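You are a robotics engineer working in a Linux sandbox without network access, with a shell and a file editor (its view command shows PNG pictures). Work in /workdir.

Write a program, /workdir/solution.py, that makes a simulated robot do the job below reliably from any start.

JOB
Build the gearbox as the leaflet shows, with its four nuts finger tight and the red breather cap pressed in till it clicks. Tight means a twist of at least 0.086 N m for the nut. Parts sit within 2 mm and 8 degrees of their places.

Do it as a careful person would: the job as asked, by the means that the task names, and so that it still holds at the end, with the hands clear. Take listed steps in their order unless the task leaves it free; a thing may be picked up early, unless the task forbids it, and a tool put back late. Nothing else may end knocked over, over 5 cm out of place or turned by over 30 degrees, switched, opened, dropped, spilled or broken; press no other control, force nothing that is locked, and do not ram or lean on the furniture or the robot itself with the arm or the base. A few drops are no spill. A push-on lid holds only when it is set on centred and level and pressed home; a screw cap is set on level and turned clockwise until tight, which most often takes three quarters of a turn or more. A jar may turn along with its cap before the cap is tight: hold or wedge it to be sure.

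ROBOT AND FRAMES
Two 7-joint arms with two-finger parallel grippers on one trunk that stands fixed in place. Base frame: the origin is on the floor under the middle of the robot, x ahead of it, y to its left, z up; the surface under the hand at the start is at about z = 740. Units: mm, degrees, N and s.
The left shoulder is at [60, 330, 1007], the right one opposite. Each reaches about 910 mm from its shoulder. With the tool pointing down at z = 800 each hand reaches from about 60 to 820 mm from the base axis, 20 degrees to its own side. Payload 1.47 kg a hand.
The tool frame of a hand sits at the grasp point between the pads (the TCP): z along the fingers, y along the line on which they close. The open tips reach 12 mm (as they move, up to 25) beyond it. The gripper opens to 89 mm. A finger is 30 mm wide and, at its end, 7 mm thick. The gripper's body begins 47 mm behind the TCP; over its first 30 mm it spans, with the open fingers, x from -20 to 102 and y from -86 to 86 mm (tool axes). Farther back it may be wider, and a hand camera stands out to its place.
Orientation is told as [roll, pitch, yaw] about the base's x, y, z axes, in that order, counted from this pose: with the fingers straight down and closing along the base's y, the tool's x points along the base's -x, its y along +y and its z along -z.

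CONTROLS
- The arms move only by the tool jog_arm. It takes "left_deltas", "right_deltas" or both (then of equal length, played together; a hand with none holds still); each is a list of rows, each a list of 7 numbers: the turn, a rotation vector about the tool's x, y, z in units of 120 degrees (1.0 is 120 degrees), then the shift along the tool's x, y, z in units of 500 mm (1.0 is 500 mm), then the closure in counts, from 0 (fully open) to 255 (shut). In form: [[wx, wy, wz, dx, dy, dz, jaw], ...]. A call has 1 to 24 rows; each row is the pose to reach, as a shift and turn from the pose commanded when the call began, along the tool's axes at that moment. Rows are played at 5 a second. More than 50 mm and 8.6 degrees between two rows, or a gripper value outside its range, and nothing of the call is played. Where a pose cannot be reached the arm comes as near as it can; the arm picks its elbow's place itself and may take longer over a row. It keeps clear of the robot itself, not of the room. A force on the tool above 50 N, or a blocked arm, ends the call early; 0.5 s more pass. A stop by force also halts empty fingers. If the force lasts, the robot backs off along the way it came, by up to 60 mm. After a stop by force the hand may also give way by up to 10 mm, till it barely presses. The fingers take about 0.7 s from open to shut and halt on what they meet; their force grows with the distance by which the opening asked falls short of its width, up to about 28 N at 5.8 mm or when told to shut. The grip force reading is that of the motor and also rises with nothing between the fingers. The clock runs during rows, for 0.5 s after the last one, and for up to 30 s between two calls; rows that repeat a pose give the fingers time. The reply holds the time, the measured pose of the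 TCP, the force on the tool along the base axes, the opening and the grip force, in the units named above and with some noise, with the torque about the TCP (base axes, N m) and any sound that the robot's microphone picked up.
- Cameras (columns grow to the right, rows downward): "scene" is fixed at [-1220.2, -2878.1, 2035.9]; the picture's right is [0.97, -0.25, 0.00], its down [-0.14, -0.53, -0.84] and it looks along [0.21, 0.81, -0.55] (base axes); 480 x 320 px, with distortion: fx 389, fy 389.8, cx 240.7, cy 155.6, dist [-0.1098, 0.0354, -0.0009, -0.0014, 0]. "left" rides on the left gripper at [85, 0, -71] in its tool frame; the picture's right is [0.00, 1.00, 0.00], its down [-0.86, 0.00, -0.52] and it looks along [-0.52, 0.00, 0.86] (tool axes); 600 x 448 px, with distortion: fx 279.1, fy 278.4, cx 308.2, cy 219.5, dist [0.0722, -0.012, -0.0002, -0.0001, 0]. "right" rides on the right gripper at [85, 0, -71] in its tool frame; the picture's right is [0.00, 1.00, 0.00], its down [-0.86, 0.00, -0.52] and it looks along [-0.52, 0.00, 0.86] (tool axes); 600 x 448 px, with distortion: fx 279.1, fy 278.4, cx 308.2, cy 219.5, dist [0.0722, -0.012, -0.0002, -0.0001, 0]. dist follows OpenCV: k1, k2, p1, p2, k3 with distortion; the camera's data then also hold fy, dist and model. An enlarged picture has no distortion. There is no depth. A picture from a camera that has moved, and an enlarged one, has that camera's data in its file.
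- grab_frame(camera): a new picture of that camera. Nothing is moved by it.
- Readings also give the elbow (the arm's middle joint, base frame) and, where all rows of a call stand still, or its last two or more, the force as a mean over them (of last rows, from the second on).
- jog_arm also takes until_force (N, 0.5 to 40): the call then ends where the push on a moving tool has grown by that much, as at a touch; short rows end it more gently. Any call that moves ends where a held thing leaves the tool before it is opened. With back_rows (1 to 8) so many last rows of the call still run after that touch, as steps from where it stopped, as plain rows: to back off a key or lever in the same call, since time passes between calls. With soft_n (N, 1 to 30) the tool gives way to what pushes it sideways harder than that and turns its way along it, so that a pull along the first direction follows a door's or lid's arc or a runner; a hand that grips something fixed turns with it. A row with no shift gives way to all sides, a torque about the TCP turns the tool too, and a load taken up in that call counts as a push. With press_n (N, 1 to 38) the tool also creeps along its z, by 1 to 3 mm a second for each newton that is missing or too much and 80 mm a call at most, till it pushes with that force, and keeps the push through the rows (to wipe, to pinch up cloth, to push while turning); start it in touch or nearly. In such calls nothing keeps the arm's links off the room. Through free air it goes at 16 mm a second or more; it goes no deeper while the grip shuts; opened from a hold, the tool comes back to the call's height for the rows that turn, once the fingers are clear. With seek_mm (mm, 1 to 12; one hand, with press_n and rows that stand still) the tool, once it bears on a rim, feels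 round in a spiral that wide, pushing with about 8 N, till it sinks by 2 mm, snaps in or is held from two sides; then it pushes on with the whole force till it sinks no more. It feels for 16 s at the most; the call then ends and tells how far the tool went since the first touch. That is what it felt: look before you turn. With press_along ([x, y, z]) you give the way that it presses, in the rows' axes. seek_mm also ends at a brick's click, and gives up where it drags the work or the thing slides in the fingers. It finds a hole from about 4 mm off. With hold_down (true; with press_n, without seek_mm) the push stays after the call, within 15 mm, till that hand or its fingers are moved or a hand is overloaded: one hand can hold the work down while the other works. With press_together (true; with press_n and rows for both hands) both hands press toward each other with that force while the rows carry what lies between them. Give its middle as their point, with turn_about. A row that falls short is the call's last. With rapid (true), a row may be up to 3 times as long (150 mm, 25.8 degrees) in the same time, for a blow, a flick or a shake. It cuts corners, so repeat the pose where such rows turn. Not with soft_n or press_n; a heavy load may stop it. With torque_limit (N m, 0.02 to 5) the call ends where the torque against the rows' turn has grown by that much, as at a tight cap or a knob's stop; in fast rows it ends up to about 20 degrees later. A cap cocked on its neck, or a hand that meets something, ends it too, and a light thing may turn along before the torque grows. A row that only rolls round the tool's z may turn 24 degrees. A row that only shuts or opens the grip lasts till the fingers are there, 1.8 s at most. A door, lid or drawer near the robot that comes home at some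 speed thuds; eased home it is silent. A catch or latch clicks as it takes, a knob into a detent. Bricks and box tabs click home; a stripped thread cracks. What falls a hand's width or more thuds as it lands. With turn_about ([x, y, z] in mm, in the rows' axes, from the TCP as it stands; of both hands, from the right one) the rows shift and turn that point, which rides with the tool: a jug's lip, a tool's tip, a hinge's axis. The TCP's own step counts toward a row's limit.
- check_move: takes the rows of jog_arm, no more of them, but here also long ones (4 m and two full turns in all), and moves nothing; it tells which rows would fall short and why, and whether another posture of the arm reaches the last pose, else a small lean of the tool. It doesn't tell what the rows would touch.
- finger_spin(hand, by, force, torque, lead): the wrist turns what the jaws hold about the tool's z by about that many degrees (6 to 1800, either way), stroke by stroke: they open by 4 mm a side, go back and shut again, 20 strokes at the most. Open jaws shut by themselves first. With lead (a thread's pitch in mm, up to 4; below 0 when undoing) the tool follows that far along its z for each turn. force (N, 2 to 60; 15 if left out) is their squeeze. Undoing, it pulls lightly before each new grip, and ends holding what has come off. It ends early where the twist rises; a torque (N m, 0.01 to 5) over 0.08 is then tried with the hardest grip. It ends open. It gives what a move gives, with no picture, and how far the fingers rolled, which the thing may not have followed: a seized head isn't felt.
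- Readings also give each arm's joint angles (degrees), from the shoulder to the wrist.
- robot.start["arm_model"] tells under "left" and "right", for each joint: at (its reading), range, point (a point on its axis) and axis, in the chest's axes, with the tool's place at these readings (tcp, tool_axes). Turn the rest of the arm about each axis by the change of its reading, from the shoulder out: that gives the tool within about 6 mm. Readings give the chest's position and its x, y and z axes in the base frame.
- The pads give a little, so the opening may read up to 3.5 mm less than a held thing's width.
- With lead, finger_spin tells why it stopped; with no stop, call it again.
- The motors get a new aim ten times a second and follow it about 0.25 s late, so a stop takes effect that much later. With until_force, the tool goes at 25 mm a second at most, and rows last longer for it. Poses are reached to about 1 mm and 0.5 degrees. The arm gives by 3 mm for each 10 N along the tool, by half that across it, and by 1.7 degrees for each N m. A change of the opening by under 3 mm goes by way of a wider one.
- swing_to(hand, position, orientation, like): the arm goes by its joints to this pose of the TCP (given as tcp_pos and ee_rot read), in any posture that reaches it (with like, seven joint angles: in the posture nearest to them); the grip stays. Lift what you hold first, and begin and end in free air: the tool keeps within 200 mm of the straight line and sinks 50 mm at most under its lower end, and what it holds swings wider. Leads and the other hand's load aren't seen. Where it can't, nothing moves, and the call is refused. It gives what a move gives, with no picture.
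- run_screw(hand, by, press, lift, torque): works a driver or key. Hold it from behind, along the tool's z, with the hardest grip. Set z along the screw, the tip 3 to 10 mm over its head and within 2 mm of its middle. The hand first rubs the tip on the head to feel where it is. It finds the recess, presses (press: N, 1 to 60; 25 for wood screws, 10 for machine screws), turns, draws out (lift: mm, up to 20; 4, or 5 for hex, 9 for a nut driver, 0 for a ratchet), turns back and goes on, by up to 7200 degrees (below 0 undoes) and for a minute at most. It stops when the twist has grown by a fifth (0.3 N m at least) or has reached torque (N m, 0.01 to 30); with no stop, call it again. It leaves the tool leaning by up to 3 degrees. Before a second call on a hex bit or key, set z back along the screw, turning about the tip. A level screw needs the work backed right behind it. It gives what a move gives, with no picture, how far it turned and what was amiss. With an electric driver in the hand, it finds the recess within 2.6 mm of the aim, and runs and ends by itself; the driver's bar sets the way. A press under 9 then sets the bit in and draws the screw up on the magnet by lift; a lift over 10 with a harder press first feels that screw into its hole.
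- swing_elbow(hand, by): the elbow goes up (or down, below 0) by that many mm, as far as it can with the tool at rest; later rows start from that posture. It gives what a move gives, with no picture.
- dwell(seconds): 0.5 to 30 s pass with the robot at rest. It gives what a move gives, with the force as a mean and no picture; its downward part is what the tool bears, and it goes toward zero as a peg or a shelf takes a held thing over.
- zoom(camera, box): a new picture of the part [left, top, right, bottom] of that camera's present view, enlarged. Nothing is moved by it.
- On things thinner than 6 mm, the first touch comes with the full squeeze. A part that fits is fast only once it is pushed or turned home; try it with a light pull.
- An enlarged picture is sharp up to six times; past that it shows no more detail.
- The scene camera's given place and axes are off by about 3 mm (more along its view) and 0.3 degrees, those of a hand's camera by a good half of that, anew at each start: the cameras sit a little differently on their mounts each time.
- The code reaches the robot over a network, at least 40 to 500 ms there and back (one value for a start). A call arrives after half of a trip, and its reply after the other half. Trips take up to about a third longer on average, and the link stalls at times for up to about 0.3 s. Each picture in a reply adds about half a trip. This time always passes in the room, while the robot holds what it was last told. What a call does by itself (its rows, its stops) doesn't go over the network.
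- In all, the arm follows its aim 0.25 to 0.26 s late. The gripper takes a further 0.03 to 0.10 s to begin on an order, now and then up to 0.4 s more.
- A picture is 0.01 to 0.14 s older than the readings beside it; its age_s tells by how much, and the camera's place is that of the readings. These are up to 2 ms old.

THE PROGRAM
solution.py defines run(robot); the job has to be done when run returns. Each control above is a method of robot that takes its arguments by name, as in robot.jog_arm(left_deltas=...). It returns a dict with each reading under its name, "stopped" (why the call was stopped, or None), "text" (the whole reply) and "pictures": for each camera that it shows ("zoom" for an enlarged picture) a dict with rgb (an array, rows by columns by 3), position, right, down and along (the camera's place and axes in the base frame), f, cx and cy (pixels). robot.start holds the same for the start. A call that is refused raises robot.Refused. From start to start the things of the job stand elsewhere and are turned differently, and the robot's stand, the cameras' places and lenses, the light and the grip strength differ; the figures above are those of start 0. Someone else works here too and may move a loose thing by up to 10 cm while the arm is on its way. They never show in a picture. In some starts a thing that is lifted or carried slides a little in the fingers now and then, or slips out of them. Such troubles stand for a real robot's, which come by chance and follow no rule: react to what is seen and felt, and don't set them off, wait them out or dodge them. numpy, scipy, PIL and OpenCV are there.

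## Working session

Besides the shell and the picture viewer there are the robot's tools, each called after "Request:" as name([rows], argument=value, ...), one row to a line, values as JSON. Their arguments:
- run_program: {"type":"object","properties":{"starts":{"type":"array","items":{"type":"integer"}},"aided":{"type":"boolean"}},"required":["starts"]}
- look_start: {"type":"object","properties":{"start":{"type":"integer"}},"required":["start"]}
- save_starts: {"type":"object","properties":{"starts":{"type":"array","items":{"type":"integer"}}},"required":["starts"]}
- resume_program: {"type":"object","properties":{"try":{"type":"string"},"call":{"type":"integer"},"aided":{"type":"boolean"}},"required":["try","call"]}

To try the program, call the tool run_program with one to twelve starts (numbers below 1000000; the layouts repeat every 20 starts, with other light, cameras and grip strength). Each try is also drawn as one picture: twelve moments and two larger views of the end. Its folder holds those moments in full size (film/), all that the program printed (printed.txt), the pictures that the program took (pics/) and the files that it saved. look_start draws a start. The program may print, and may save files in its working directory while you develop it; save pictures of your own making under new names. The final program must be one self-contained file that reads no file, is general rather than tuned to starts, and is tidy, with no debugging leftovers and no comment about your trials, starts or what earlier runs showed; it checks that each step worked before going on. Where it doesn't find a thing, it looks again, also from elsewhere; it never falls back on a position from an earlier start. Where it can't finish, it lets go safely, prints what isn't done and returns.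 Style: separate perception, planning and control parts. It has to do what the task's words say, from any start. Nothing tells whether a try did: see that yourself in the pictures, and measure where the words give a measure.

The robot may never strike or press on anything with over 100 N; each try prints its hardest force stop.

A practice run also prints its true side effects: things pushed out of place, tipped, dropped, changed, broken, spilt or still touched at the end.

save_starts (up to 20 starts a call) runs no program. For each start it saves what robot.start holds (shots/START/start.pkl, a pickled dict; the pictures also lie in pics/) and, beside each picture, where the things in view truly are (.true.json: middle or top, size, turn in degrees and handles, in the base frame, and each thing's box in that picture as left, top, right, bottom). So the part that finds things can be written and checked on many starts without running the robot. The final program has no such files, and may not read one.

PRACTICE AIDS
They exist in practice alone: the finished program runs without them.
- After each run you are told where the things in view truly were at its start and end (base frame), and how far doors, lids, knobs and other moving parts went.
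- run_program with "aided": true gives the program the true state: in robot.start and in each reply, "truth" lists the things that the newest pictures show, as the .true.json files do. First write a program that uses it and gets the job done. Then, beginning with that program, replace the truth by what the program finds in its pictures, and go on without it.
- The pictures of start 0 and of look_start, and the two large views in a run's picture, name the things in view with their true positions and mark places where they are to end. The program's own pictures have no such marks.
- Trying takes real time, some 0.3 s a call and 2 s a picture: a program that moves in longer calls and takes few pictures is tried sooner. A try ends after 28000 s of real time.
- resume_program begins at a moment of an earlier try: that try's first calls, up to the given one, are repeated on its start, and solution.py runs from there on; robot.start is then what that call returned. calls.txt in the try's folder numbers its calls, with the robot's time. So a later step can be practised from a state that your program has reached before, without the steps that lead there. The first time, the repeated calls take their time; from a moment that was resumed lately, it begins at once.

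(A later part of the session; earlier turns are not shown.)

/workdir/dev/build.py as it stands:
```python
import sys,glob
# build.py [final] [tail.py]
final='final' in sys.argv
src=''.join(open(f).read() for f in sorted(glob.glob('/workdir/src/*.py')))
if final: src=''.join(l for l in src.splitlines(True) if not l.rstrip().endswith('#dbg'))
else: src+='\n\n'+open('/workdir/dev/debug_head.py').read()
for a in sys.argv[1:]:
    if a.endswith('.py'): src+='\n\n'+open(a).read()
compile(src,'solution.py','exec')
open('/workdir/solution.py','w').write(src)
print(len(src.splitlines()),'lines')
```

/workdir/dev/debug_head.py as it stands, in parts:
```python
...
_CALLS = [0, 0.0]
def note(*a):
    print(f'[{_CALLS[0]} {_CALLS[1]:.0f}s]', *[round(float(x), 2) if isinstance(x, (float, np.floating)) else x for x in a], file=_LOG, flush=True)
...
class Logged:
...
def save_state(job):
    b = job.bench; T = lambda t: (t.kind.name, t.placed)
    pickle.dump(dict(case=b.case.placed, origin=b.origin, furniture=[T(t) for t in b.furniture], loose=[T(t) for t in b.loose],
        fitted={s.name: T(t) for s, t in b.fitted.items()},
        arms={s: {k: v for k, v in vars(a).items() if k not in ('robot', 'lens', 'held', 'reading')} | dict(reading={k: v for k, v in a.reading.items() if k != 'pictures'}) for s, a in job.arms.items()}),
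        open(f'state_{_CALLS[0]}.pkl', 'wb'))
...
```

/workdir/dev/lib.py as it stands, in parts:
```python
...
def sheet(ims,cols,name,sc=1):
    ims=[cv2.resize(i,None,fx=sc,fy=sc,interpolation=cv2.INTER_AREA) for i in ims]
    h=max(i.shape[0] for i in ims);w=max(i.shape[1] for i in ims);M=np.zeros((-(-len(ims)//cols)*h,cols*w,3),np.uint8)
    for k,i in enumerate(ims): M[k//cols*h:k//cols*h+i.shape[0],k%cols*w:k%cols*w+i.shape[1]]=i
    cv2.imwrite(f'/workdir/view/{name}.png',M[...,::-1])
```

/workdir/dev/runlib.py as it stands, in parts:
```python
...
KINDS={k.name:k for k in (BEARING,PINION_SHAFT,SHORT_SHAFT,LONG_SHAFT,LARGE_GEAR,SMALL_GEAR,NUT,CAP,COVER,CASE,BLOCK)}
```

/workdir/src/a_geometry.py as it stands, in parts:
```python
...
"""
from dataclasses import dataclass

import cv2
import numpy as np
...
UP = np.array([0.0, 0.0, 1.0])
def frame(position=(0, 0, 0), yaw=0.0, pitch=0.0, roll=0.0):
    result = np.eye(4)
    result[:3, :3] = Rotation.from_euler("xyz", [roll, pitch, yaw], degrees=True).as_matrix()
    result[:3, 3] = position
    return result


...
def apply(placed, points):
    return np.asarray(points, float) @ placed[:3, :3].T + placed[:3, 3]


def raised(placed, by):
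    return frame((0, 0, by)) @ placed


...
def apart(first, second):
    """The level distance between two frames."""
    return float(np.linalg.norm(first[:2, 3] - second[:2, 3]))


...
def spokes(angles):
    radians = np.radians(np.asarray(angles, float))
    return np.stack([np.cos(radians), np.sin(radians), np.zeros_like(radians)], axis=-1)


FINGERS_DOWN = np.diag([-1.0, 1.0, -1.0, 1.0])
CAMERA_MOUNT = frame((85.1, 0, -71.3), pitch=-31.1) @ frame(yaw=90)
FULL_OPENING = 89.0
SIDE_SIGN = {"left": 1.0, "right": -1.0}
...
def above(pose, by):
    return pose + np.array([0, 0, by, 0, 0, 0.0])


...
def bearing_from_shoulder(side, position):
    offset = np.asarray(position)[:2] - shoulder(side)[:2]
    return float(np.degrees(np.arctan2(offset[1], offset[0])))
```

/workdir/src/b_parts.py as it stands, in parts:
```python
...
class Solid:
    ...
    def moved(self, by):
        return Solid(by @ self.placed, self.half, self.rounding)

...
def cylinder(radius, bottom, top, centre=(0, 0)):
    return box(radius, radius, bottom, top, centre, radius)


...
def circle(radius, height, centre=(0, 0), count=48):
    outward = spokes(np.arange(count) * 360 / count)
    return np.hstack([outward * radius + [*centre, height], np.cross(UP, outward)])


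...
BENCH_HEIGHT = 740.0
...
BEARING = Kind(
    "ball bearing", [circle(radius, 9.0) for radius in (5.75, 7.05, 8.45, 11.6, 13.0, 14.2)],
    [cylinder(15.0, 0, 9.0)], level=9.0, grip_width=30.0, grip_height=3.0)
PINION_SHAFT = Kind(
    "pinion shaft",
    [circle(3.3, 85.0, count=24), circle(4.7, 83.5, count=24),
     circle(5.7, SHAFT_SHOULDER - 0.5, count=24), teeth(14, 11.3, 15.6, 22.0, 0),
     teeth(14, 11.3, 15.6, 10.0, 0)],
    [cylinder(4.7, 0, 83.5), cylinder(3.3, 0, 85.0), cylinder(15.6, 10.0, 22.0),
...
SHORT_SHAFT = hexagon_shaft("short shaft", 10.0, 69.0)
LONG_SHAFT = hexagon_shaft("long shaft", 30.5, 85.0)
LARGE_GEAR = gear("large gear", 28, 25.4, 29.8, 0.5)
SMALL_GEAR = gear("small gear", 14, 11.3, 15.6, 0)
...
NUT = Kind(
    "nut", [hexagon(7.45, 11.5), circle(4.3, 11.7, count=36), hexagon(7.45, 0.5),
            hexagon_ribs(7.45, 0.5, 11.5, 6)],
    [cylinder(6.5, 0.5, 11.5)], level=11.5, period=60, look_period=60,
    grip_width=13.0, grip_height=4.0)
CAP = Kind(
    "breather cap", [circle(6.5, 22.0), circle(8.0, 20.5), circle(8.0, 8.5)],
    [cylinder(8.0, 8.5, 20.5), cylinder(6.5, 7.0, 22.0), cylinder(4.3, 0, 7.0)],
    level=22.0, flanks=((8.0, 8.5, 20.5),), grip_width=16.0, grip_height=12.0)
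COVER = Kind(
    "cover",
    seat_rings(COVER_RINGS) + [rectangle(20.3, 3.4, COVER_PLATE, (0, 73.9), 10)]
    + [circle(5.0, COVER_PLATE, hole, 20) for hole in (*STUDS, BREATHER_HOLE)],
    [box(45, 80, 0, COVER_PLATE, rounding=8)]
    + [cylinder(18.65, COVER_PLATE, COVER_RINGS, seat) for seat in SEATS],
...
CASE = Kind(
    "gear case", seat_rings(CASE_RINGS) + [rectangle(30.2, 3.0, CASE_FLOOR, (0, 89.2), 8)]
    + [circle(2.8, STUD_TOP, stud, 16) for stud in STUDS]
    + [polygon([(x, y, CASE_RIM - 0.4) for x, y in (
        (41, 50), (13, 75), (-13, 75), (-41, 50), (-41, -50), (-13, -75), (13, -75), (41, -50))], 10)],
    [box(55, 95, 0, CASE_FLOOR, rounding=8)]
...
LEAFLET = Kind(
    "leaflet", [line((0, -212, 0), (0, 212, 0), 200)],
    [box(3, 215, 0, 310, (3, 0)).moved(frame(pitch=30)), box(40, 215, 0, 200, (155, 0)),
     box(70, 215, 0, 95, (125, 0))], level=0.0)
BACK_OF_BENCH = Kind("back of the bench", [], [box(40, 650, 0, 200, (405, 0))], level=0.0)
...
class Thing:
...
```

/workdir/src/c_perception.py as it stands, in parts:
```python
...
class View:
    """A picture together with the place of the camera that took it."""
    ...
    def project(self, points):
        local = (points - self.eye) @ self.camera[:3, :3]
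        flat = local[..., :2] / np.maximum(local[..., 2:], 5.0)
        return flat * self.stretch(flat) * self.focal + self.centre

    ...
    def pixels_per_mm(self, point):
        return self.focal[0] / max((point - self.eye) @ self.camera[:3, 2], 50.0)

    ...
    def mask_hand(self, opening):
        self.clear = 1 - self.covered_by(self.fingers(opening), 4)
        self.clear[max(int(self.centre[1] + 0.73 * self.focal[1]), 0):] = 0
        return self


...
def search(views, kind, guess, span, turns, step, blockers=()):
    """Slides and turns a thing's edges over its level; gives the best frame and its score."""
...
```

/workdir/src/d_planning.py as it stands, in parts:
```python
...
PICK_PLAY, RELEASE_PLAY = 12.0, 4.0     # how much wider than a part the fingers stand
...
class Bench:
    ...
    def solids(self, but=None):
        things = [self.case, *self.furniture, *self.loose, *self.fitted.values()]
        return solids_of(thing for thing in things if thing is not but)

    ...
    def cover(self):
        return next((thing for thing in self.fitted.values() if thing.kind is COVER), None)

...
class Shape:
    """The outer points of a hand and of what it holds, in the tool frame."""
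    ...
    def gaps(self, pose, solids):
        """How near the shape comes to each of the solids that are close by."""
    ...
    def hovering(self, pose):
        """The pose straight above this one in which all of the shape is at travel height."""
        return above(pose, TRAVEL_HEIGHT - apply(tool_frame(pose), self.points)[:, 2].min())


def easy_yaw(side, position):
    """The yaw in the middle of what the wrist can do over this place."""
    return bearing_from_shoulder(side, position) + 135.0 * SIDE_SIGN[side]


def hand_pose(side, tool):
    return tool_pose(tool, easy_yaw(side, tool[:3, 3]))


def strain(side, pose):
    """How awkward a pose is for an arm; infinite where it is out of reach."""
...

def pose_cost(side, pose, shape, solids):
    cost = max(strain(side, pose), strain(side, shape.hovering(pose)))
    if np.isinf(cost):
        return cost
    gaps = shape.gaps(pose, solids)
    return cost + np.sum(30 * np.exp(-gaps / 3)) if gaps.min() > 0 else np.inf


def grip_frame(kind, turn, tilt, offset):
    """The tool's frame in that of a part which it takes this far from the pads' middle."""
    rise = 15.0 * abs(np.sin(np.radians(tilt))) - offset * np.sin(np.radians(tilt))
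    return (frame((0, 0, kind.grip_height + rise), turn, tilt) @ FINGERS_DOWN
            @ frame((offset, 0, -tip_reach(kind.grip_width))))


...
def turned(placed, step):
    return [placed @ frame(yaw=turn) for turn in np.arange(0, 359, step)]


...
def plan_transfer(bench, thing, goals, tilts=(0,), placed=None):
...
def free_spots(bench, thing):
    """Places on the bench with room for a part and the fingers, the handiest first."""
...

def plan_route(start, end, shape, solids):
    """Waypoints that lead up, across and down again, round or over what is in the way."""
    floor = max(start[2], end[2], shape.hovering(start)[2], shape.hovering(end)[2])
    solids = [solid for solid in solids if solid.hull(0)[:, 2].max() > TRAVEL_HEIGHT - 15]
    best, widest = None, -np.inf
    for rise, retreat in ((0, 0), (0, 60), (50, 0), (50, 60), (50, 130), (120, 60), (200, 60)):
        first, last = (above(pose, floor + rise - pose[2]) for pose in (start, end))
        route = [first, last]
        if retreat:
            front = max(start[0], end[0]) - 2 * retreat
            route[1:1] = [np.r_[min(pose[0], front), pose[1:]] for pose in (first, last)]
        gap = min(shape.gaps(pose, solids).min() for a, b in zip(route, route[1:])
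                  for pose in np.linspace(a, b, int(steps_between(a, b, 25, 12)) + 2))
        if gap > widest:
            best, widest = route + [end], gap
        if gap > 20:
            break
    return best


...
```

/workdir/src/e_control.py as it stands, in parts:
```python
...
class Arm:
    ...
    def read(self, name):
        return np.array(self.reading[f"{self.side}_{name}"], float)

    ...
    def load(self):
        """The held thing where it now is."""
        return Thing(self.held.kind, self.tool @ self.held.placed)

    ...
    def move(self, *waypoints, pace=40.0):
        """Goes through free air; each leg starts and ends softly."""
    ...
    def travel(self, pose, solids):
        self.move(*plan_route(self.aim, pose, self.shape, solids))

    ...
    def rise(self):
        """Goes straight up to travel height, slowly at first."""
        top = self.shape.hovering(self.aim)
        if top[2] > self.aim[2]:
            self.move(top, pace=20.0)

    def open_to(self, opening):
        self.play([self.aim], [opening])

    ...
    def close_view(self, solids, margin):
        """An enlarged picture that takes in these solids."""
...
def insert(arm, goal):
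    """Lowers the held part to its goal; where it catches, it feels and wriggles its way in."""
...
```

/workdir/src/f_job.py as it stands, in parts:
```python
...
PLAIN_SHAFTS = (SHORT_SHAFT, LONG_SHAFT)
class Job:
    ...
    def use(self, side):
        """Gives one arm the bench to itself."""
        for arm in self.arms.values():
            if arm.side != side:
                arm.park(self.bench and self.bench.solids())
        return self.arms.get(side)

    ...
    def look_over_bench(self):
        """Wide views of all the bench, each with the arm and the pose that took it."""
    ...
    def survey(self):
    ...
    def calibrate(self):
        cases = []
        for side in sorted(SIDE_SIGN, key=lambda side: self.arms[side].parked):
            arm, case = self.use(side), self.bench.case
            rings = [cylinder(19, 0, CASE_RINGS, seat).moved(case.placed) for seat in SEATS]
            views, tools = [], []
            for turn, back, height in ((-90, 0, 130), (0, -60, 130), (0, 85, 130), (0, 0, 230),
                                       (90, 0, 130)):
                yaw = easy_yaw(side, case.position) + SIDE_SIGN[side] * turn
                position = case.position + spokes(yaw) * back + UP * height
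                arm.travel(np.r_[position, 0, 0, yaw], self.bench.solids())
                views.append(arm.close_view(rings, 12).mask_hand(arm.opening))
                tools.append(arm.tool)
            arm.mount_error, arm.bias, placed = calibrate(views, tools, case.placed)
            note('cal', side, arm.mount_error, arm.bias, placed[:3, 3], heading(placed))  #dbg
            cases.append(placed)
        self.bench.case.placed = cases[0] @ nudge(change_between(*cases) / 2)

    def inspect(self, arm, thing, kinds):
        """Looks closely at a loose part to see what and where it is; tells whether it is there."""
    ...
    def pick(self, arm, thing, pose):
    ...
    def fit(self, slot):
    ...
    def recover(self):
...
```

View /workdir/view/out.png

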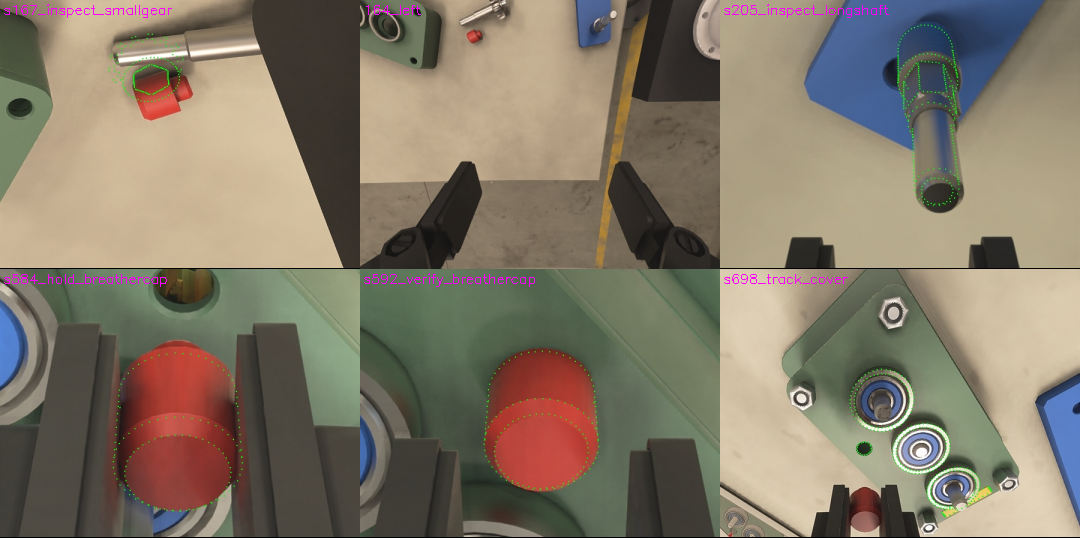

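```bash
cd /workdir
python3 - <<'EOF'
s=open('src/d_planning.py').read()
s=s.replace('''def grip_frame(kind''','''def viewpoints(side, target, solids):
    """Three poses from which a hand's camera sees a place from directions far apart."""
    shape, options = Shape(FULL_OPENING), []
    for turn, back, aside in product(range(-120, 121, 30), (45, 125), (-130, 0, 130)):
        yaw = easy_yaw(side, target) + turn
        eye = apply(frame(target, yaw), (-back, aside, 240))
        pose = np.r_[apply(frame(eye, yaw) @ FINGERS_DOWN, -CAMERA_MOUNT[:3, 3]), 0, 0, yaw]
        options.append((min(pose_cost(side, pose, shape, solids), 1000), eye, pose))
    chosen = [min(options, key=lambda option: option[0])]
    for _ in range(2):
        chosen.append(max(options, key=lambda option: min(
            230, *(np.linalg.norm(option[1] - eye) for _, eye, _ in chosen)) - 8 * option[0]))
    return sorted((pose for cost, _, pose in chosen if cost < 1000), key=lambda pose: pose[5])


def grip_frame(kind''')
s=s.replace('''        gap = min(shape.gaps(pose, solids).min() for a, b in zip(route, route[1:])''','''        if best and any(np.isinf(strain(side, pose)) for pose in route):
            continue
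        gap = min(shape.gaps(pose, solids).min() for a, b in zip(route, route[1:])''')
s=s.replace('def plan_route(start','def plan_route(side, start').replace("        if gap > widest:\n","        if gap > widest + 1:\n")
open('src/d_planning.py','w').write(s)
s=open('src/e_control.py').read()
s=s.replace('plan_route(self.aim','plan_route(self.side, self.aim')
open('src/e_control.py','w').write(s)
s=open('src/a_geometry.py').read()
s=s.replace('from dataclasses import dataclass\n','from dataclasses import dataclass\nfrom itertools import product\n')
open('src/a_geometry.py','w').write(s)
s=open('src/f_job.py').read()
s=s.replace('''                position = case.position + spokes(yaw) * back + UP * height
                arm.travel(np.r_[position, 0, 0, yaw], self.bench.solids())''','''                pose = np.r_[case.position + spokes(yaw) * back + UP * height, 0, 0, yaw]
                arm.travel(within_reach(side, pose), self.bench.solids())''')
open('src/f_job.py','w').write(s)
s=open('src/d_planning.py').read()
s=s.replace('''def pose_cost(''','''def within_reach(side, pose):
    """The pose, drawn toward the shoulder as far as it takes to reach it with ease."""
    inward = np.r_[-spokes(bearing_from_shoulder(side, pose)), 0, 0, 0]
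    return next((pose + by * inward for by in range(0, 200, 10)
                 if np.isfinite(strain(side, pose + (by - 10) * inward))), pose)


def pose_cost(''')
open('src/d_planning.py','w').write(s)
EOF
cat > dev/t_drop.py <<'EOF'
def run(robot):
    import traceback
    robot = Logged(robot)
    job = Job(robot); job.survey(); bench = job.bench
    seed = int(abs(robot.start['left_tcp_pos'][0] * 10 + robot.start['right_tcp_pos'][1] * 1000))
    rng = np.random.default_rng(seed)
    block = bench.furniture[1]; cover = next(t for t in bench.loose if t.kind is COVER)
    for slot in job.slots[:rng.integers(0, 4)]:
        try: job.fit(slot)
        except Setback as e: note('SETBACK', e); job.recover(); break
    kinds = [BEARING, PINION_SHAFT, SHORT_SHAFT, LONG_SHAFT, LARGE_GEAR, SMALL_GEAR, NUT, CAP, NUT, BEARING, LARGE_GEAR]
    kinds = [kinds[i] for i in rng.permutation(len(kinds))] + [COVER]
    T = lambda t: (t.kind.name, t.placed)
    for k, kind in enumerate(kinds):
        try:
            thing = next(t for t in bench.loose if t.kind is kind)
            mode = rng.choice(['bench', 'block', 'cover', 'case', 'part'], p=[.2, .2, .15, .25, .2])
            if kind is COVER: mode = rng.choice(['block', 'part', 'case'])
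            near = [t for t in bench.loose if t is not thing and t.kind is not COVER]
            spot = {'bench': lambda: free_spots(bench, thing)[rng.integers(0, 4)][:3, 3],
                    'block': lambda: apply(block.placed, (rng.uniform(-30, 30), rng.uniform(-45, 45), 0)),
                    'cover': lambda: apply(cover.placed, (rng.uniform(-45, 45), rng.uniform(-70, 70), 0)),
                    'case': lambda: apply(bench.case.placed, (rng.uniform(-45, 45), rng.uniform(-75, 75), 0)),
                    'part': lambda: min(near, key=lambda t: apart(t.placed, thing.placed)).position + spokes(rng.uniform(0, 360)) * kind.radius * 0.8}[mode]()
            plan = plan_transfer(bench, thing, turned(raised(thing.placed, 60), 90), (0, -8, 8, -16, 16))
            arm = job.use(plan.side)
            arm.asked_opening = kind.grip_width + PICK_PLAY
            arm.travel(arm.shape.hovering(hand_pose(arm.side, thing.placed @ plan.grip)), bench.solids())
            if not job.inspect(arm, thing, PLAIN_SHAFTS if kind in PLAIN_SHAFTS else [kind]):
                note('skip', kind.name); bench.loose.remove(thing); continue
            kind = thing.kind
            plan = plan_transfer(bench, thing, turned(raised(thing.placed, 60), 90), (0, -8, 8, -16, 16))
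            arm = job.use(plan.side)
            arm.asked_opening = kind.grip_width + PICK_PLAY
            pose = hand_pose(arm.side, thing.placed @ plan.grip)
            arm.travel(arm.shape.hovering(pose), bench.solids())
            before = robot.grab_frame(camera='scene').get('truth')
            try:
                job.pick(arm, thing, pose)
                over = within_reach(arm.side, np.r_[spot[:2], arm.aim[2], 0, rng.uniform(-6, 6), easy_yaw(arm.side, spot) - SIDE_SIGN[arm.side] * 60])
                arm.travel(arm.shape.hovering(over), bench.solids())
                arm.held = None
                arm.open_to(FULL_OPENING)
            except Setback as e:
                note('SETBACK', e); arm.held = None; mode = 'slip'; arm.open_to(min(arm.opening + 6, 89)); arm.rise(); arm.open_to(FULL_OPENING)
            arm.move(above(arm.aim, 40)); robot.dwell(seconds=1.5)
            after = [robot.grab_frame(camera=c).get('truth') for c in ('scene', arm.side)]
            if k < 2: note('TRUTH', after)
            flat = lambda t: [x for v in t.values() for x in (v['things'] if isinstance(v, dict) else v)] if isinstance(t, dict) and 'things' not in t else (t['things'] if isinstance(t, dict) else t)
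            word = {'ball bearing': 'bearing', 'pinion shaft': 'pinion', 'breather cap': 'cap'}.get(kind.name, kind.name)
            same = [t for a in after for t in flat(a) if word in t['name']]
            old = [np.array(t['centre']) for t in flat(before) if word in t['name']]
            new = [t for t in same if all(np.linalg.norm(o - t['centre']) > 4 for o in old)] or same
            got = min(new, key=lambda t: np.linalg.norm(np.array(t['centre'][:2]) - arm.aim[:2]))
            target = np.r_[np.array(got['centre'][:2]) + rng.uniform(-20, 20, 2), BENCH_HEIGHT + 15]
            note('DROP', k, kind.name, mode, got)
            side = arm.side if abs(target[1]) < 100 else 'left' if target[1] > 0 else 'right'
            arm = job.use(side); arm.asked_opening = FULL_OPENING
            pics = []
            for pose in viewpoints(side, target, bench.solids()):
                arm.travel(pose, bench.solids())
                pics.append(vars(arm.close_view([cylinder(65, -15, 35).moved(frame(target))], 0).mask_hand(arm.opening)))
            pickle.dump(dict(kind=kind.name, mode=str(mode), truth=got, all=after, target=target, views=pics, case=bench.case.placed, call=_CALLS[0],
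                             things=[T(t) for t in (*bench.furniture, *bench.loose, *bench.fitted.values())]), open(f'drop_{k:02d}.pkl', 'wb'))
            save_state(job)
        except Exception as e:
            note('ERROR', traceback.format_exc())
            try: arm.held = None; arm.open_to(min(arm.opening + 6, 89)); arm.rise()
            except Exception: pass
    stations = job.look_over_bench()
    pickle.dump([vars(v) for v in stations], open('wide.pkl', 'wb'))
    job.use(None); save_state(job)
EOF
python3 - <<'EOF'
import pickle,json
l=pickle.load(open('runs/006_start4/log.pkl','rb'))
print(type(l[0][2]),l[0][2][:2]); print({t['name'] for x in l for t in x[2]})
EOF
python3 dev/build.py dev/t_drop.py
```

```text
<class 'list'> [{'name': 'ball bearing', 'centre': [346.0, -49.0, 744.0], 'size': [30.0, 30.0, 9.0], 'yaw': -104.0, 'tilt': 0, 'foot_top_z': [740.0, 749.0]}, {'name': 'ball bearing', 'centre': [372.0, 106.0, 744.0], 'size': [30.0, 30.0, 9.0], 'yaw': -108.0, 'tilt': 0, 'foot_top_z': [740.0, 749.0]}]
{'long shaft', 'pinion shaft', 'short shaft', 'ball bearing', 'shaft block', 'gearbox cover', 'nut', 'breather cap', 'small gear', 'large gear'}
1711 lines
```

Request:
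run_program(starts=[0,1,4,9,10,13,37], aided=true)

```text
start 0: the program ran to its end; ended at 499 s after 278 calls; force stops 0; side effects: none; picture: runs/010_start0/film.png
truly, at the start (base frame, mm): ball bearing middle [647.0, -216.0, 744.0], turned 9.0 degrees; ball bearing middle [632.0, -80.0, 744.0], turned -167.0 degrees; ball bearing middle [459.0, -100.0, 744.0], turned -138.0 degrees; ball bearing middle [570.0, -125.0, 744.0], turned -53.0 degrees; ball bearing middle [588.0, -420.0, 744.0], turned -32.0 degrees; ball bearing middle [481.0, -191.0, 744.0], turned -95.0 degrees; pinion shaft middle [361.0, 238.0, 782.0], turned 67.0 degrees; short shaft middle [433.0, 145.0, 779.0], turned -94.0 degrees; long shaft middle [446.0, 310.0, 787.0], turned -94.0 degrees; large gear middle [785.0, -308.0, 750.0], turned 35.0 degrees; small gear middle [690.0, -6.0, 750.0], turned 174.0 degrees; large gear middle [531.0, -333.0, 750.0], turned 146.0 degrees; gearbox cover middle [657.0, 401.0, 763.0], turned -110.0 degrees; nut middle [429.0, 73.0, 746.0], turned -173.0 degrees; nut middle [640.0, 9.0, 746.0], turned 50.0 degrees; nut middle [379.0, -331.0, 746.0], turned -11.0 degrees
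truly, at the end (base frame, mm):

start 1: the program ran to its end; ended at 711 s after 359 calls; force stops 0; side effects: none; picture: runs/010_start1/film.png
truly, at the start (base frame, mm): ball bearing middle [426.0, -76.0, 744.0], turned 143.0 degrees; ball bearing middle [682.0, -162.0, 744.0], turned 123.0 degrees; ball bearing middle [620.0, -100.0, 744.0], turned 48.0 degrees; ball bearing middle [696.0, 69.0, 744.0], turned 67.0 degrees; ball bearing middle [707.0, -63.0, 744.0], turned -72.0 degrees; ball bearing middle [538.0, -111.0, 744.0], turned -94.0 degrees; pinion shaft middle [355.0, 195.0, 782.0], turned 165.0 degrees; short shaft middle [420.0, 215.0, 779.0], turned -98.0 degrees; long shaft middle [443.0, 378.0, 787.0], turned -98.0 degrees; large gear middle [563.0, -194.0, 750.0], turned -167.0 degrees; small gear middle [624.0, -264.0, 750.0], turned -177.0 degrees; large gear middle [400.0, -361.0, 750.0], turned -34.0 degrees; gearbox cover middle [577.0, 270.0, 763.0], turned -83.0 degrees; nut middle [704.0, 236.0, 746.0], turned 95.0 degrees; nut middle [441.0, -19.0, 746.0], turned 175.0 degrees; nut middle [490.0, -119.0, 746.0], turned 63.0 degrees
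truly, at the end (base frame, mm): ball bearing middle [550.0, 98.0, 751.0], turned 148.0 degrees; pinion shaft middle [507.0, 291.0, 769.0], turned 76.0 degrees; large gear middle [382.0, 259.0, 758.0], turned -57.0 degrees; small gear middle [507.0, 180.0, 750.0], turned -49.0 degrees; large gear middle [527.0, -358.0, 757.0], turned 23.0 degrees; gearbox cover middle [577.0, 270.0, 763.0], turned -83.0 degrees; nut middle [704.0, 236.0, 746.0], turned 95.0 degrees; nut middle [440.0, 246.0, 759.0], turned 106.0 degrees; nut middle [559.0, -360.0, 747.0], turned 100.0 degrees; breather cap middle [558.0, 253.0, 789.0], turned 132.0 degrees; shaft block middle [432.0, 297.0, 746.0], turned -98.0 degrees

start 4: the program ran to its end; ended at 708 s after 376 calls; force stops 0; side effects: wg bearing2 on the floor; picture: runs/010_start4/film.png
truly, at the start (base frame, mm): ball bearing middle [346.0, -49.0, 744.0], turned -104.0 degrees; ball bearing middle [372.0, 106.0, 744.0], turned -108.0 degrees; ball bearing middle [478.0, -141.0, 744.0], turned -78.0 degrees; ball bearing middle [398.0, -67.0, 744.0], turned -15.0 degrees; ball bearing middle [413.0, -138.0, 744.0], turned -125.0 degrees; ball bearing middle [704.0, -268.0, 744.0], turned 84.0 degrees; pinion shaft middle [596.0, 171.0, 782.0], turned 166.0 degrees; short shaft middle [324.0, 237.0, 779.0], turned -92.0 degrees; long shaft middle [330.0, 402.0, 787.0], turned -92.0 degrees; large gear middle [382.0, -241.0, 750.0], turned 7.0 degrees; small gear middle [300.0, 5.0, 750.0], turned 28.0 degrees; large gear middle [518.0, -352.0, 750.0], turned 126.0 degrees; gearbox cover middle [580.0, 314.0, 763.0], turned -174.0 degrees; nut middle [652.0, -360.0, 746.0], turned -166.0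 degrees; nut middle [657.0, -319.0, 746.0], turned 25.0 degrees; nut middle [466.0, -247.0, 746.0], turned -160.0 degrees
truly, at the end (base frame, mm): ball bearing middle [500.0, 98.0, 751.0], turned -107.0 degrees; pinion shaft middle [391.0, 165.0, 752.0], turned 80.0 degrees; short shaft middle [503.0, 397.0, 747.0], turned 169.0 degrees; long shaft middle [442.0, 497.0, 748.0], turned 123.0 degrees; large gear middle [489.0, 34.0, 765.0], turned -9.0 degrees; small gear middle [300.0, 5.0, 750.0], turned 28.0 degrees; large gear middle [540.0, -233.0, 750.0], turned -176.0 degrees; gearbox cover middle [318.0, 321.0, 776.0], turned 83.0 degrees; nut middle [657.0, -319.0, 746.0], turned 25.0 degrees; shaft block middle [327.0, 320.0, 746.0], turned -92.0 degrees

start 9: the program ran to its end; ended at 633 s after 327 calls; force stops 0; side effects: none; picture: runs/010_start9/film.png
truly, at the start (base frame, mm): ball bearing middle [479.0, -405.0, 744.0], turned 153.0 degrees; short shaft middle [412.0, 142.0, 779.0], turned -77.0 degrees; long shaft middle [376.0, 303.0, 787.0], turned -77.0 degrees; large gear middle [363.0, -379.0, 750.0], turned -77.0 degrees; small gear middle [506.0, 28.0, 750.0], turned 134.0 degrees; large gear middle [518.0, -259.0, 750.0], turned 123.0 degrees; gearbox cover middle [569.0, 274.0, 763.0], turned -137.0 degrees; nut middle [335.0, -300.0, 746.0], turned 61.0 degrees; nut middle [525.0, -120.0, 746.0], turned 10.0 degrees; breather cap middle [471.0, 135.0, 751.0], turned 67.0 degrees; shaft block middle [394.0, 222.0, 746.0], turned -77.0 degrees; gear case middle [400.0, -50.0, 778.0], turned -90.0 degrees; leaflet middle [721.0, -138.0, 873.0], turned -100.0 degrees
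truly, at the end (base frame, mm): ball bearing middle [292.0, -393.0, 744.0], turned -133.0 degrees; ball bearing middle [229.0, -474.0, 744.0], turned 97.0 degrees; long shaft middle [224.0, 132.0, 748.0], turned 152.0 degrees; large gear middle [454.0, 208.0, 750.0], turned 55.0 degrees; small gear middle [399.0, 201.0, 763.0], turned 38.0 degrees; large gear middle [545.0, -145.0, 757.0], turned -153.0 degrees; gearbox cover middle [496.0, -186.0, 777.0], turned 166.0 degrees; nut middle [212.0, -405.0, 746.0], turned -119.0 degrees; breather cap middle [266.0, 279.0, 748.0], turned -102.0 degrees; shaft block middle [394.0, 222.0, 746.0], turned -77.0 degrees

start 10: the program ran to its end; ended at 691 s after 334 calls; force stops 0; side effects: none; picture: runs/010_start10/film.png
truly, at the start (base frame, mm): ball bearing middle [279.0, -52.0, 744.0], turned 171.0 degrees; ball bearing middle [548.0, -225.0, 744.0], turned -84.0 degrees; ball bearing middle [333.0, -93.0, 744.0], turned 11.0 degrees; ball bearing middle [354.0, -180.0, 744.0], turned -9.0 degrees; ball bearing middle [331.0, -263.0, 744.0], turned 167.0 degrees; ball bearing middle [461.0, -282.0, 744.0], turned -4.0 degrees; pinion shaft middle [370.0, 403.0, 782.0], turned -180.0 degrees; short shaft middle [311.0, 259.0, 779.0], turned -83.0 degrees; long shaft middle [290.0, 422.0, 787.0], turned -83.0 degrees; large gear middle [432.0, -135.0, 750.0], turned 44.0 degrees; small gear middle [342.0, -319.0, 750.0], turned -137.0 degrees; large gear middle [608.0, -358.0, 750.0], turned 47.0 degrees; gearbox cover middle [458.0, 248.0, 763.0], turned 45.0 degrees; nut middle [240.0, 27.0, 746.0], turned -62.0 degrees; nut middle [487.0, -47.0, 746.0], turned -152.0 degrees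; breather cap middle [250.0, 175.0, 751.0], turned 56.0 degrees
truly, at the end (base frame, mm): ball bearing middle [381.0, -72.0, 744.0], turned 31.0 degrees; ball bearing middle [548.0, -225.0, 744.0], turned -84.0 degrees; ball bearing middle [354.0, -180.0, 744.0], turned -9.0 degrees; ball bearing middle [400.0, 98.0, 751.0], turned 175.0 degrees; ball bearing middle [461.0, -282.0, 744.0], turned -4.0 degrees; pinion shaft middle [431.0, 59.0, 769.0], turned -164.0 degrees; short shaft middle [310.0, 96.0, 774.0], turned -151.0 degrees; long shaft middle [285.0, 342.0, 766.0], turned -35.0 degrees; large gear middle [412.0, 45.0, 765.0], turned 133.0 degrees; small gear middle [408.0, 102.0, 765.0], turned -16.0 degrees; large gear middle [258.0, 308.0, 758.0], turned -177.0 degrees; gearbox cover middle [482.0, 7.0, 787.0], turned 15.0 degrees; nut middle [487.0, -47.0, 746.0], turned -152.0 degrees; breather cap middle [300.0, 297.0, 764.0], turned 140.0 degrees; shaft block middle [301.0, 341.0, 746.0], turned -83.0 degrees

start 13: the program ran to its end; ended at 683 s after 363 calls; force stops 0; side effects: none; picture: runs/010_start13/film.png
truly, at the start (base frame, mm): ball bearing middle [324.0, -391.0, 744.0], turned -48.0 degrees; ball bearing middle [388.0, -308.0, 744.0], turned -20.0 degrees; ball bearing middle [530.0, -15.0, 744.0], turned -78.0 degrees; ball bearing middle [487.0, -447.0, 744.0], turned -23.0 degrees; pinion shaft middle [242.0, -18.0, 782.0], turned -148.0 degrees; short shaft middle [304.0, 100.0, 779.0], turned -80.0 degrees; long shaft middle [276.0, 263.0, 787.0], turned -80.0 degrees; large gear middle [322.0, -232.0, 750.0], turned -72.0 degrees; small gear middle [490.0, -167.0, 750.0], turned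 -107.0 degrees; large gear middle [224.0, -170.0, 750.0], turned -163.0 degrees; gearbox cover middle [469.0, 202.0, 763.0], turned 133.0 degrees; nut middle [475.0, -366.0, 746.0], turned 130.0 degrees; nut middle [539.0, -449.0, 746.0], turned -124.0 degrees; nut middle [554.0, -292.0, 746.0], turned 101.0 degrees; nut middle [520.0, -370.0, 746.0], turned 72.0 degrees; gear case middle [400.0, -50.0, 778.0], turned -90.0 degrees
truly, at the end (base frame, mm): ball bearing middle [273.0, 162.0, 757.0], turned 90.0 degrees; ball bearing middle [388.0, -308.0, 744.0], turned -20.0 degrees; ball bearing middle [487.0, -447.0, 744.0], turned -23.0 degrees; ball bearing middle [248.0, -359.0, 744.0], turned 9.0 degrees; pinion shaft middle [405.0, -129.0, 774.0], turned -146.0 degrees; short shaft middle [408.0, -7.0, 781.0], turned -147.0 degrees; long shaft middle [442.0, 413.0, 748.0], turned 91.0 degrees; gearbox cover middle [522.0, -166.0, 764.0], turned 38.0 degrees; nut middle [475.0, -366.0, 746.0], turned 130.0 degrees; nut middle [459.0, 225.0, 746.0], turned 27.0 degrees; breather cap middle [247.0, 336.0, 748.0], turned -162.0 degrees; shaft block middle [290.0, 182.0, 746.0], turned -80.0 degrees

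start 37: the program ran to its end; ended at 694 s after 343 calls; force stops 0; side effects: wg input on the floor; wg vent on the floor; picture: runs/010_start37/film.png
truly, at the start (base frame, mm): ball bearing middle [633.0, -152.0, 744.0], turned 80.0 degrees; ball bearing middle [586.0, -266.0, 744.0], turned 171.0 degrees; ball bearing middle [833.0, -180.0, 744.0], turned 171.0 degrees; ball bearing middle [439.0, -190.0, 744.0], turned 74.0 degrees; ball bearing middle [483.0, 119.0, 744.0], turned -126.0 degrees; ball bearing middle [454.0, 50.0, 744.0], turned 78.0 degrees; pinion shaft middle [507.0, 178.0, 782.0], turned -104.0 degrees; short shaft middle [458.0, 317.0, 779.0], turned -122.0 degrees; long shaft middle [547.0, 456.0, 787.0], turned -122.0 degrees; large gear middle [794.0, -266.0, 750.0], turned 26.0 degrees; small gear middle [577.0, -114.0, 750.0], turned 34.0 degrees; large gear middle [697.0, -284.0, 750.0], turned 49.0 degrees; gearbox cover middle [658.0, 441.0, 763.0], turned -83.0 degrees; nut middle [522.0, -95.0, 746.0], turned 164.0 degrees; nut middle [529.0, -134.0, 746.0], turned -19.0 degrees; nut middle [488.0, -206.0, 746.0], turned 122.0 degrees
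truly, at the end (base frame, mm): ball bearing middle [597.0, 127.0, 756.0], turned -70.0 degrees; ball bearing middle [534.0, 408.0, 757.0], turned 63.0 degrees; short shaft middle [598.0, 473.0, 747.0], turned -179.0 degrees; large gear middle [609.0, 67.0, 761.0], turned 163.0 degrees; small gear middle [505.0, -165.0, 750.0], turned 164.0 degrees; large gear middle [739.0, -255.0, 750.0], turned 112.0 degrees; gearbox cover middle [485.0, -149.0, 768.0], turned 178.0 degrees; nut middle [521.0, -92.0, 746.0], turned 163.0 degrees; shaft block middle [503.0, 387.0, 746.0], turned -122.0 degrees
```

```bash
cd /workdir && grep -h -A6 "ERROR" runs/010_start*/log.txt | grep -E "Error|Setback|Stop" | sort | uniq -c; grep -h SETBACK runs/010_start*/log.txt | cut -c1-90; cat > dev/droplib.py <<'EOF'
from runlib import *
KINDS.update({k.name:k for k in (LEAFLET,BACK_OF_BENCH)})
def mkview(d):
    v=View.__new__(View); vars(v).update(d); return v
def drops(pattern='010_start*'):
    out=[]
    for f in sorted(glob.glob(f'/workdir/runs/{pattern}/drop_*.pkl')):
        d=pickle.load(open(f,'rb')); d['views']=[mkview(v) for v in d['views']]; d['kind']=KINDS[d['kind']]
        d['id']=f.split('start')[1].replace('/drop_','.')[:-4]
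        d['things']=[Thing(KINDS[n],p) for n,p in d['things']]+[Thing(CASE,d['case'])]
        out.append(d)
    return out
EOF
python3 - <<'EOF'
import sys; sys.path.insert(0,'dev')
from droplib import *
D=drops()
for d in sorted(D,key=lambda d:d['kind'].name): print(d['id'],d['kind'].name[:7],d['mode'],int(d['truth']['tilt']),int(d['truth']['centre'][2]),end=' | ')
ims=[]
for d in D:
    im=cv2.resize(d['views'][1]['rgb'] if False else d['views'][1].rgb,None,fx=1/3,fy=1/3,interpolation=cv2.INTER_AREA)
    u,v=d['views'][1].project(np.array(d['truth']['centre']))/3
    cv2.circle(im,(int(u),int(v)),3,(255,0,255),1);cv2.putText(im,d['id']+' '+d['kind'].name[:6],(2,10),0,0.38,(255,0,255),1);ims.append(im)
sheet(ims,9,'out');print(len(D))
EOF
```

```text
      1 StopIteration
      4 ValueError: min() iterable argument is empty
[191 367s] SETBACK the right arm fell short of its pose
[210 396s] SETBACK the right arm fell short of its pose
[256 524s] SETBACK the fingers met something on the way to the nut
[318 646s] SETBACK the fingers met something on the way to the cover
[108 232s] SETBACK the fingers missed the nut
[277 590s] SETBACK the long shaft slipped out of the fingers
[66 137s] SETBACK the fingers missed the ball bearing
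[152 302s] SETBACK the large gear slipped out of the fingers
[175 346s] SETBACK the left arm fell short of its pose
[191 372s] SETBACK the ball bearing slipped out of the fingers
[299 578s] SETBACK the long shaft slipped out of the fingers
[156 316s] SETBACK the fingers missed the ball bearing
0.02 ball be case 0 756 | 1.04 ball be case 0 756 | 1.06 ball be part 31 751 | 10.05 ball be part 180 744 | 10.06 ball be case 0 751 | 13.04 ball be slip 0 744 | 37.00 ball be case 180 756 | 37.10 ball be block 0 757 | 4.05 ball be block 0 4 | 4.10 ball be part 25 762 | 9.04 ball be slip 0 744 | 0.00 breathe cover 90 748 | 1.03 breathe cover 0 789 | 10.04 breathe block 0 764 | 37.04 breathe block 180 11 | 4.07 breathe case 90 754 | 1.11 cover slip 0 763 | 10.11 cover part 18 787 | 13.11 cover part 0 764 | 37.11 cover part 6 768 | 4.11 cover block 0 776 | 9.11 cover part 19 777 | 0.01 large g part 13 756 | 1.01 large g part 14 757 | 1.07 large g block 16 758 | 10.07 large g case 11 771 | 13.02 large g slip 0 750 | 37.03 large g part 0 750 | 37.05 large g case 0 761 | 4.04 large g part 0 750 | 4.06 large g case 146 765 | 9.00 large g cover 0 750 | 9.02 large g part 14 757 | 1.00 long sh case 77 762 | 13.09 long sh slip 94 748 | 37.08 long sh part 94 748 | 4.00 long sh block 94 748 | 9.01 long sh bench 94 748 | 0.03 nut case 180 752 | 1.02 nut block 0 759 | 1.08 nut slip 13 747 | 10.01 nut slip 0 746 | 13.00 nut bench 0 746 | 13.05 nut cover 0 746 | 37.07 nut case 0 778 | 37.09 nut case 0 778 | 4.03 nut bench 0 746 | 4.08 nut block 0 759 | 9.05 nut case 0 752 | 9.07 nut case 90 753 | 1.05 pinion  block 60 769 | 10.09 pinion  case 97 769 | 13.08 pinion  case 65 774 | 4.01 pinion  part 100 752 | 0.05 short s bench 0 774 | 1.09 short s case 94 758 | 10.03 short s part 0 774 | 13.06 short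 s case 0 781 | 37.02 short s cover 93 747 | 4.02 short s cover 93 747 | 9.08 short s bench 93 747 | 0.04 small g block 180 750 | 1.10 small g cover 0 750 | 10.00 small g case 0 765 | 13.07 small g bench 0 750 | 37.01 small g part 34 757 | 9.06 small g part 0 763 | 67
```

View /workdir/view/out.png

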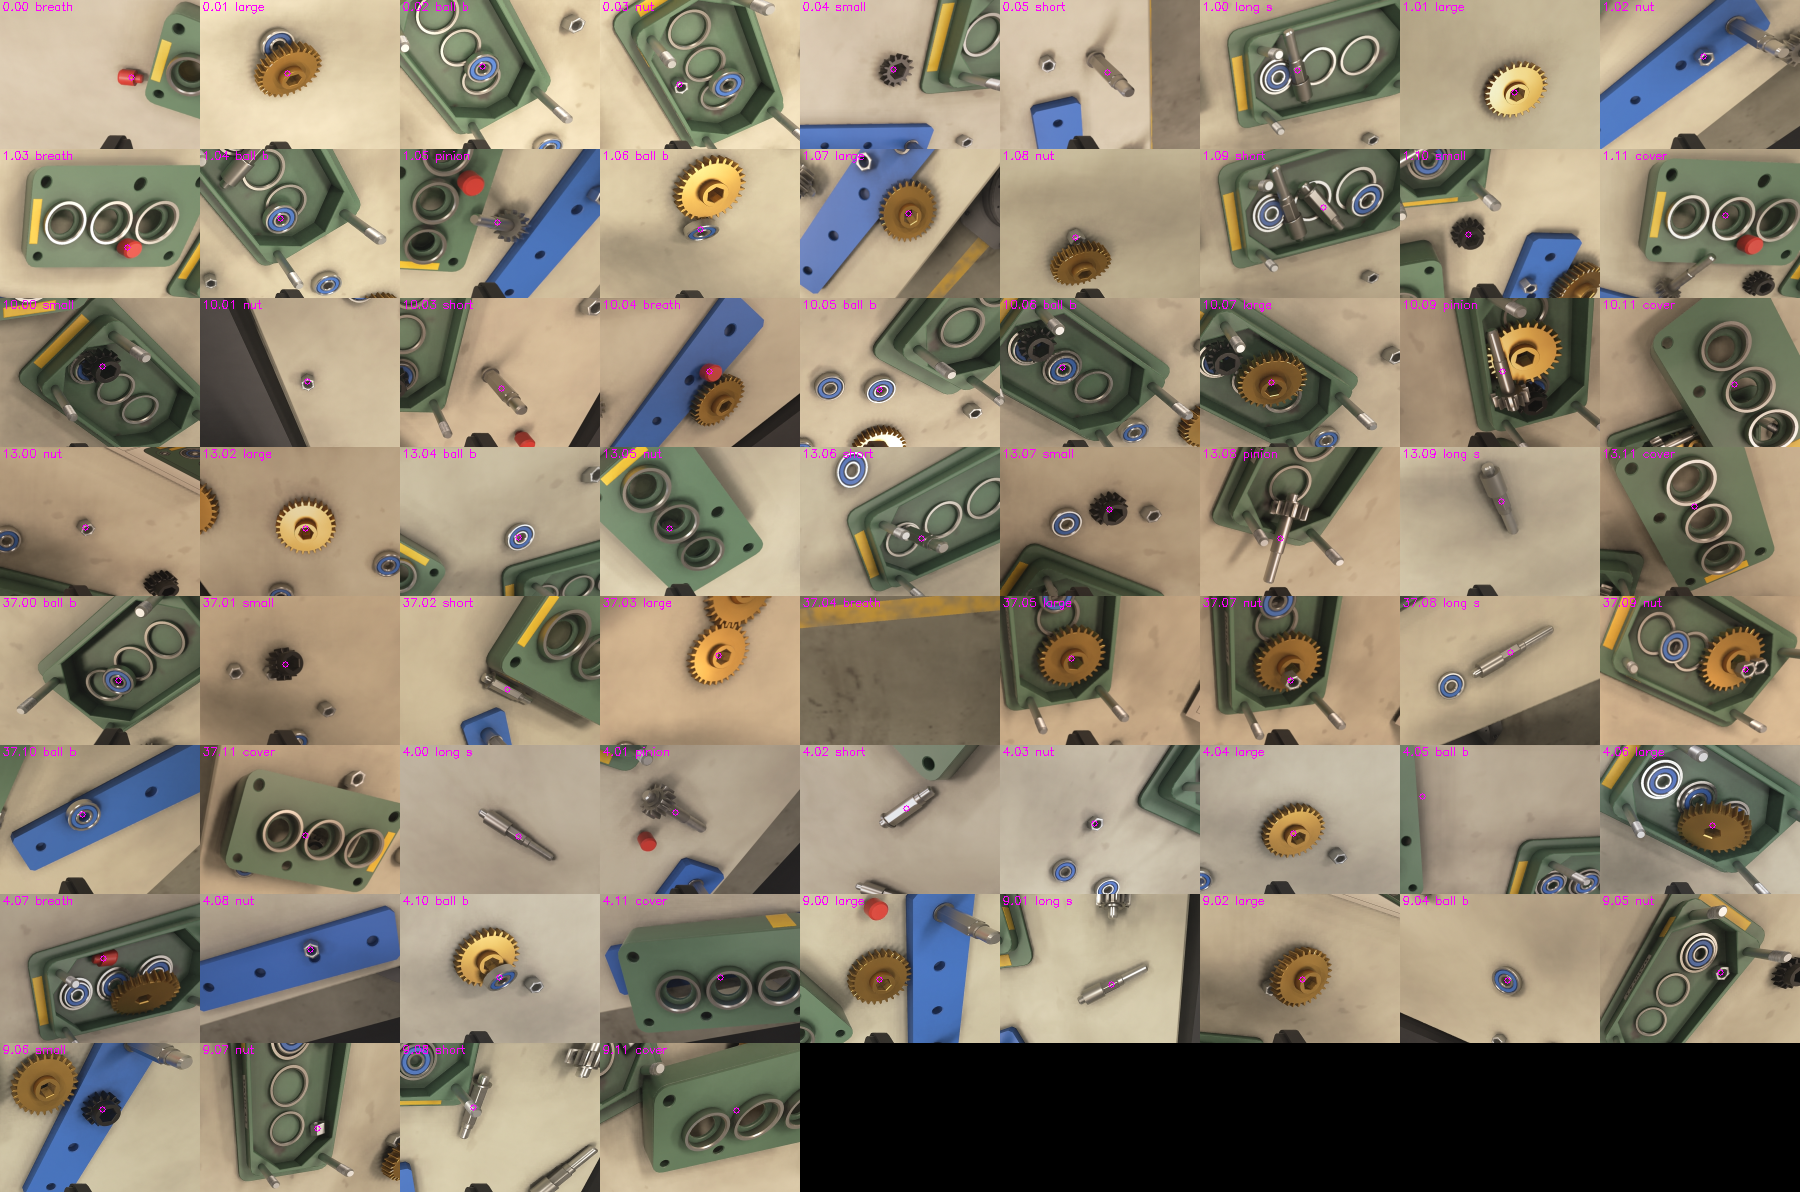

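```bash
cd /workdir && cp -r src /tmp/src_009
python3 - <<'EOF'
import sys; sys.path.insert(0,'dev')
from droplib import *
D={d['id']:d for d in drops()}
ims=[]
for i,r in (('4.00',50),('9.01',50),('4.02',42),('4.01',52),('13.08',52),('0.00',18),('0.04',24),('9.07',14),('1.06',22),('4.06',38)):
    d=D[i]
    for v in d['views']:
        c=np.array(d['truth']['centre']);u=v.project(c);s=150/(r*v.pixels_per_mm(c))
        ims.append(cv2.warpAffine(v.rgb,np.array([[s,0,150-s*u[0]],[0,s,150-s*u[1]]]),(300,300),flags=cv2.INTER_CUBIC))
sheet(ims,6,'out');print(v.pixels_per_mm(c))
EOF
```

```text
2.7093812787816822
```

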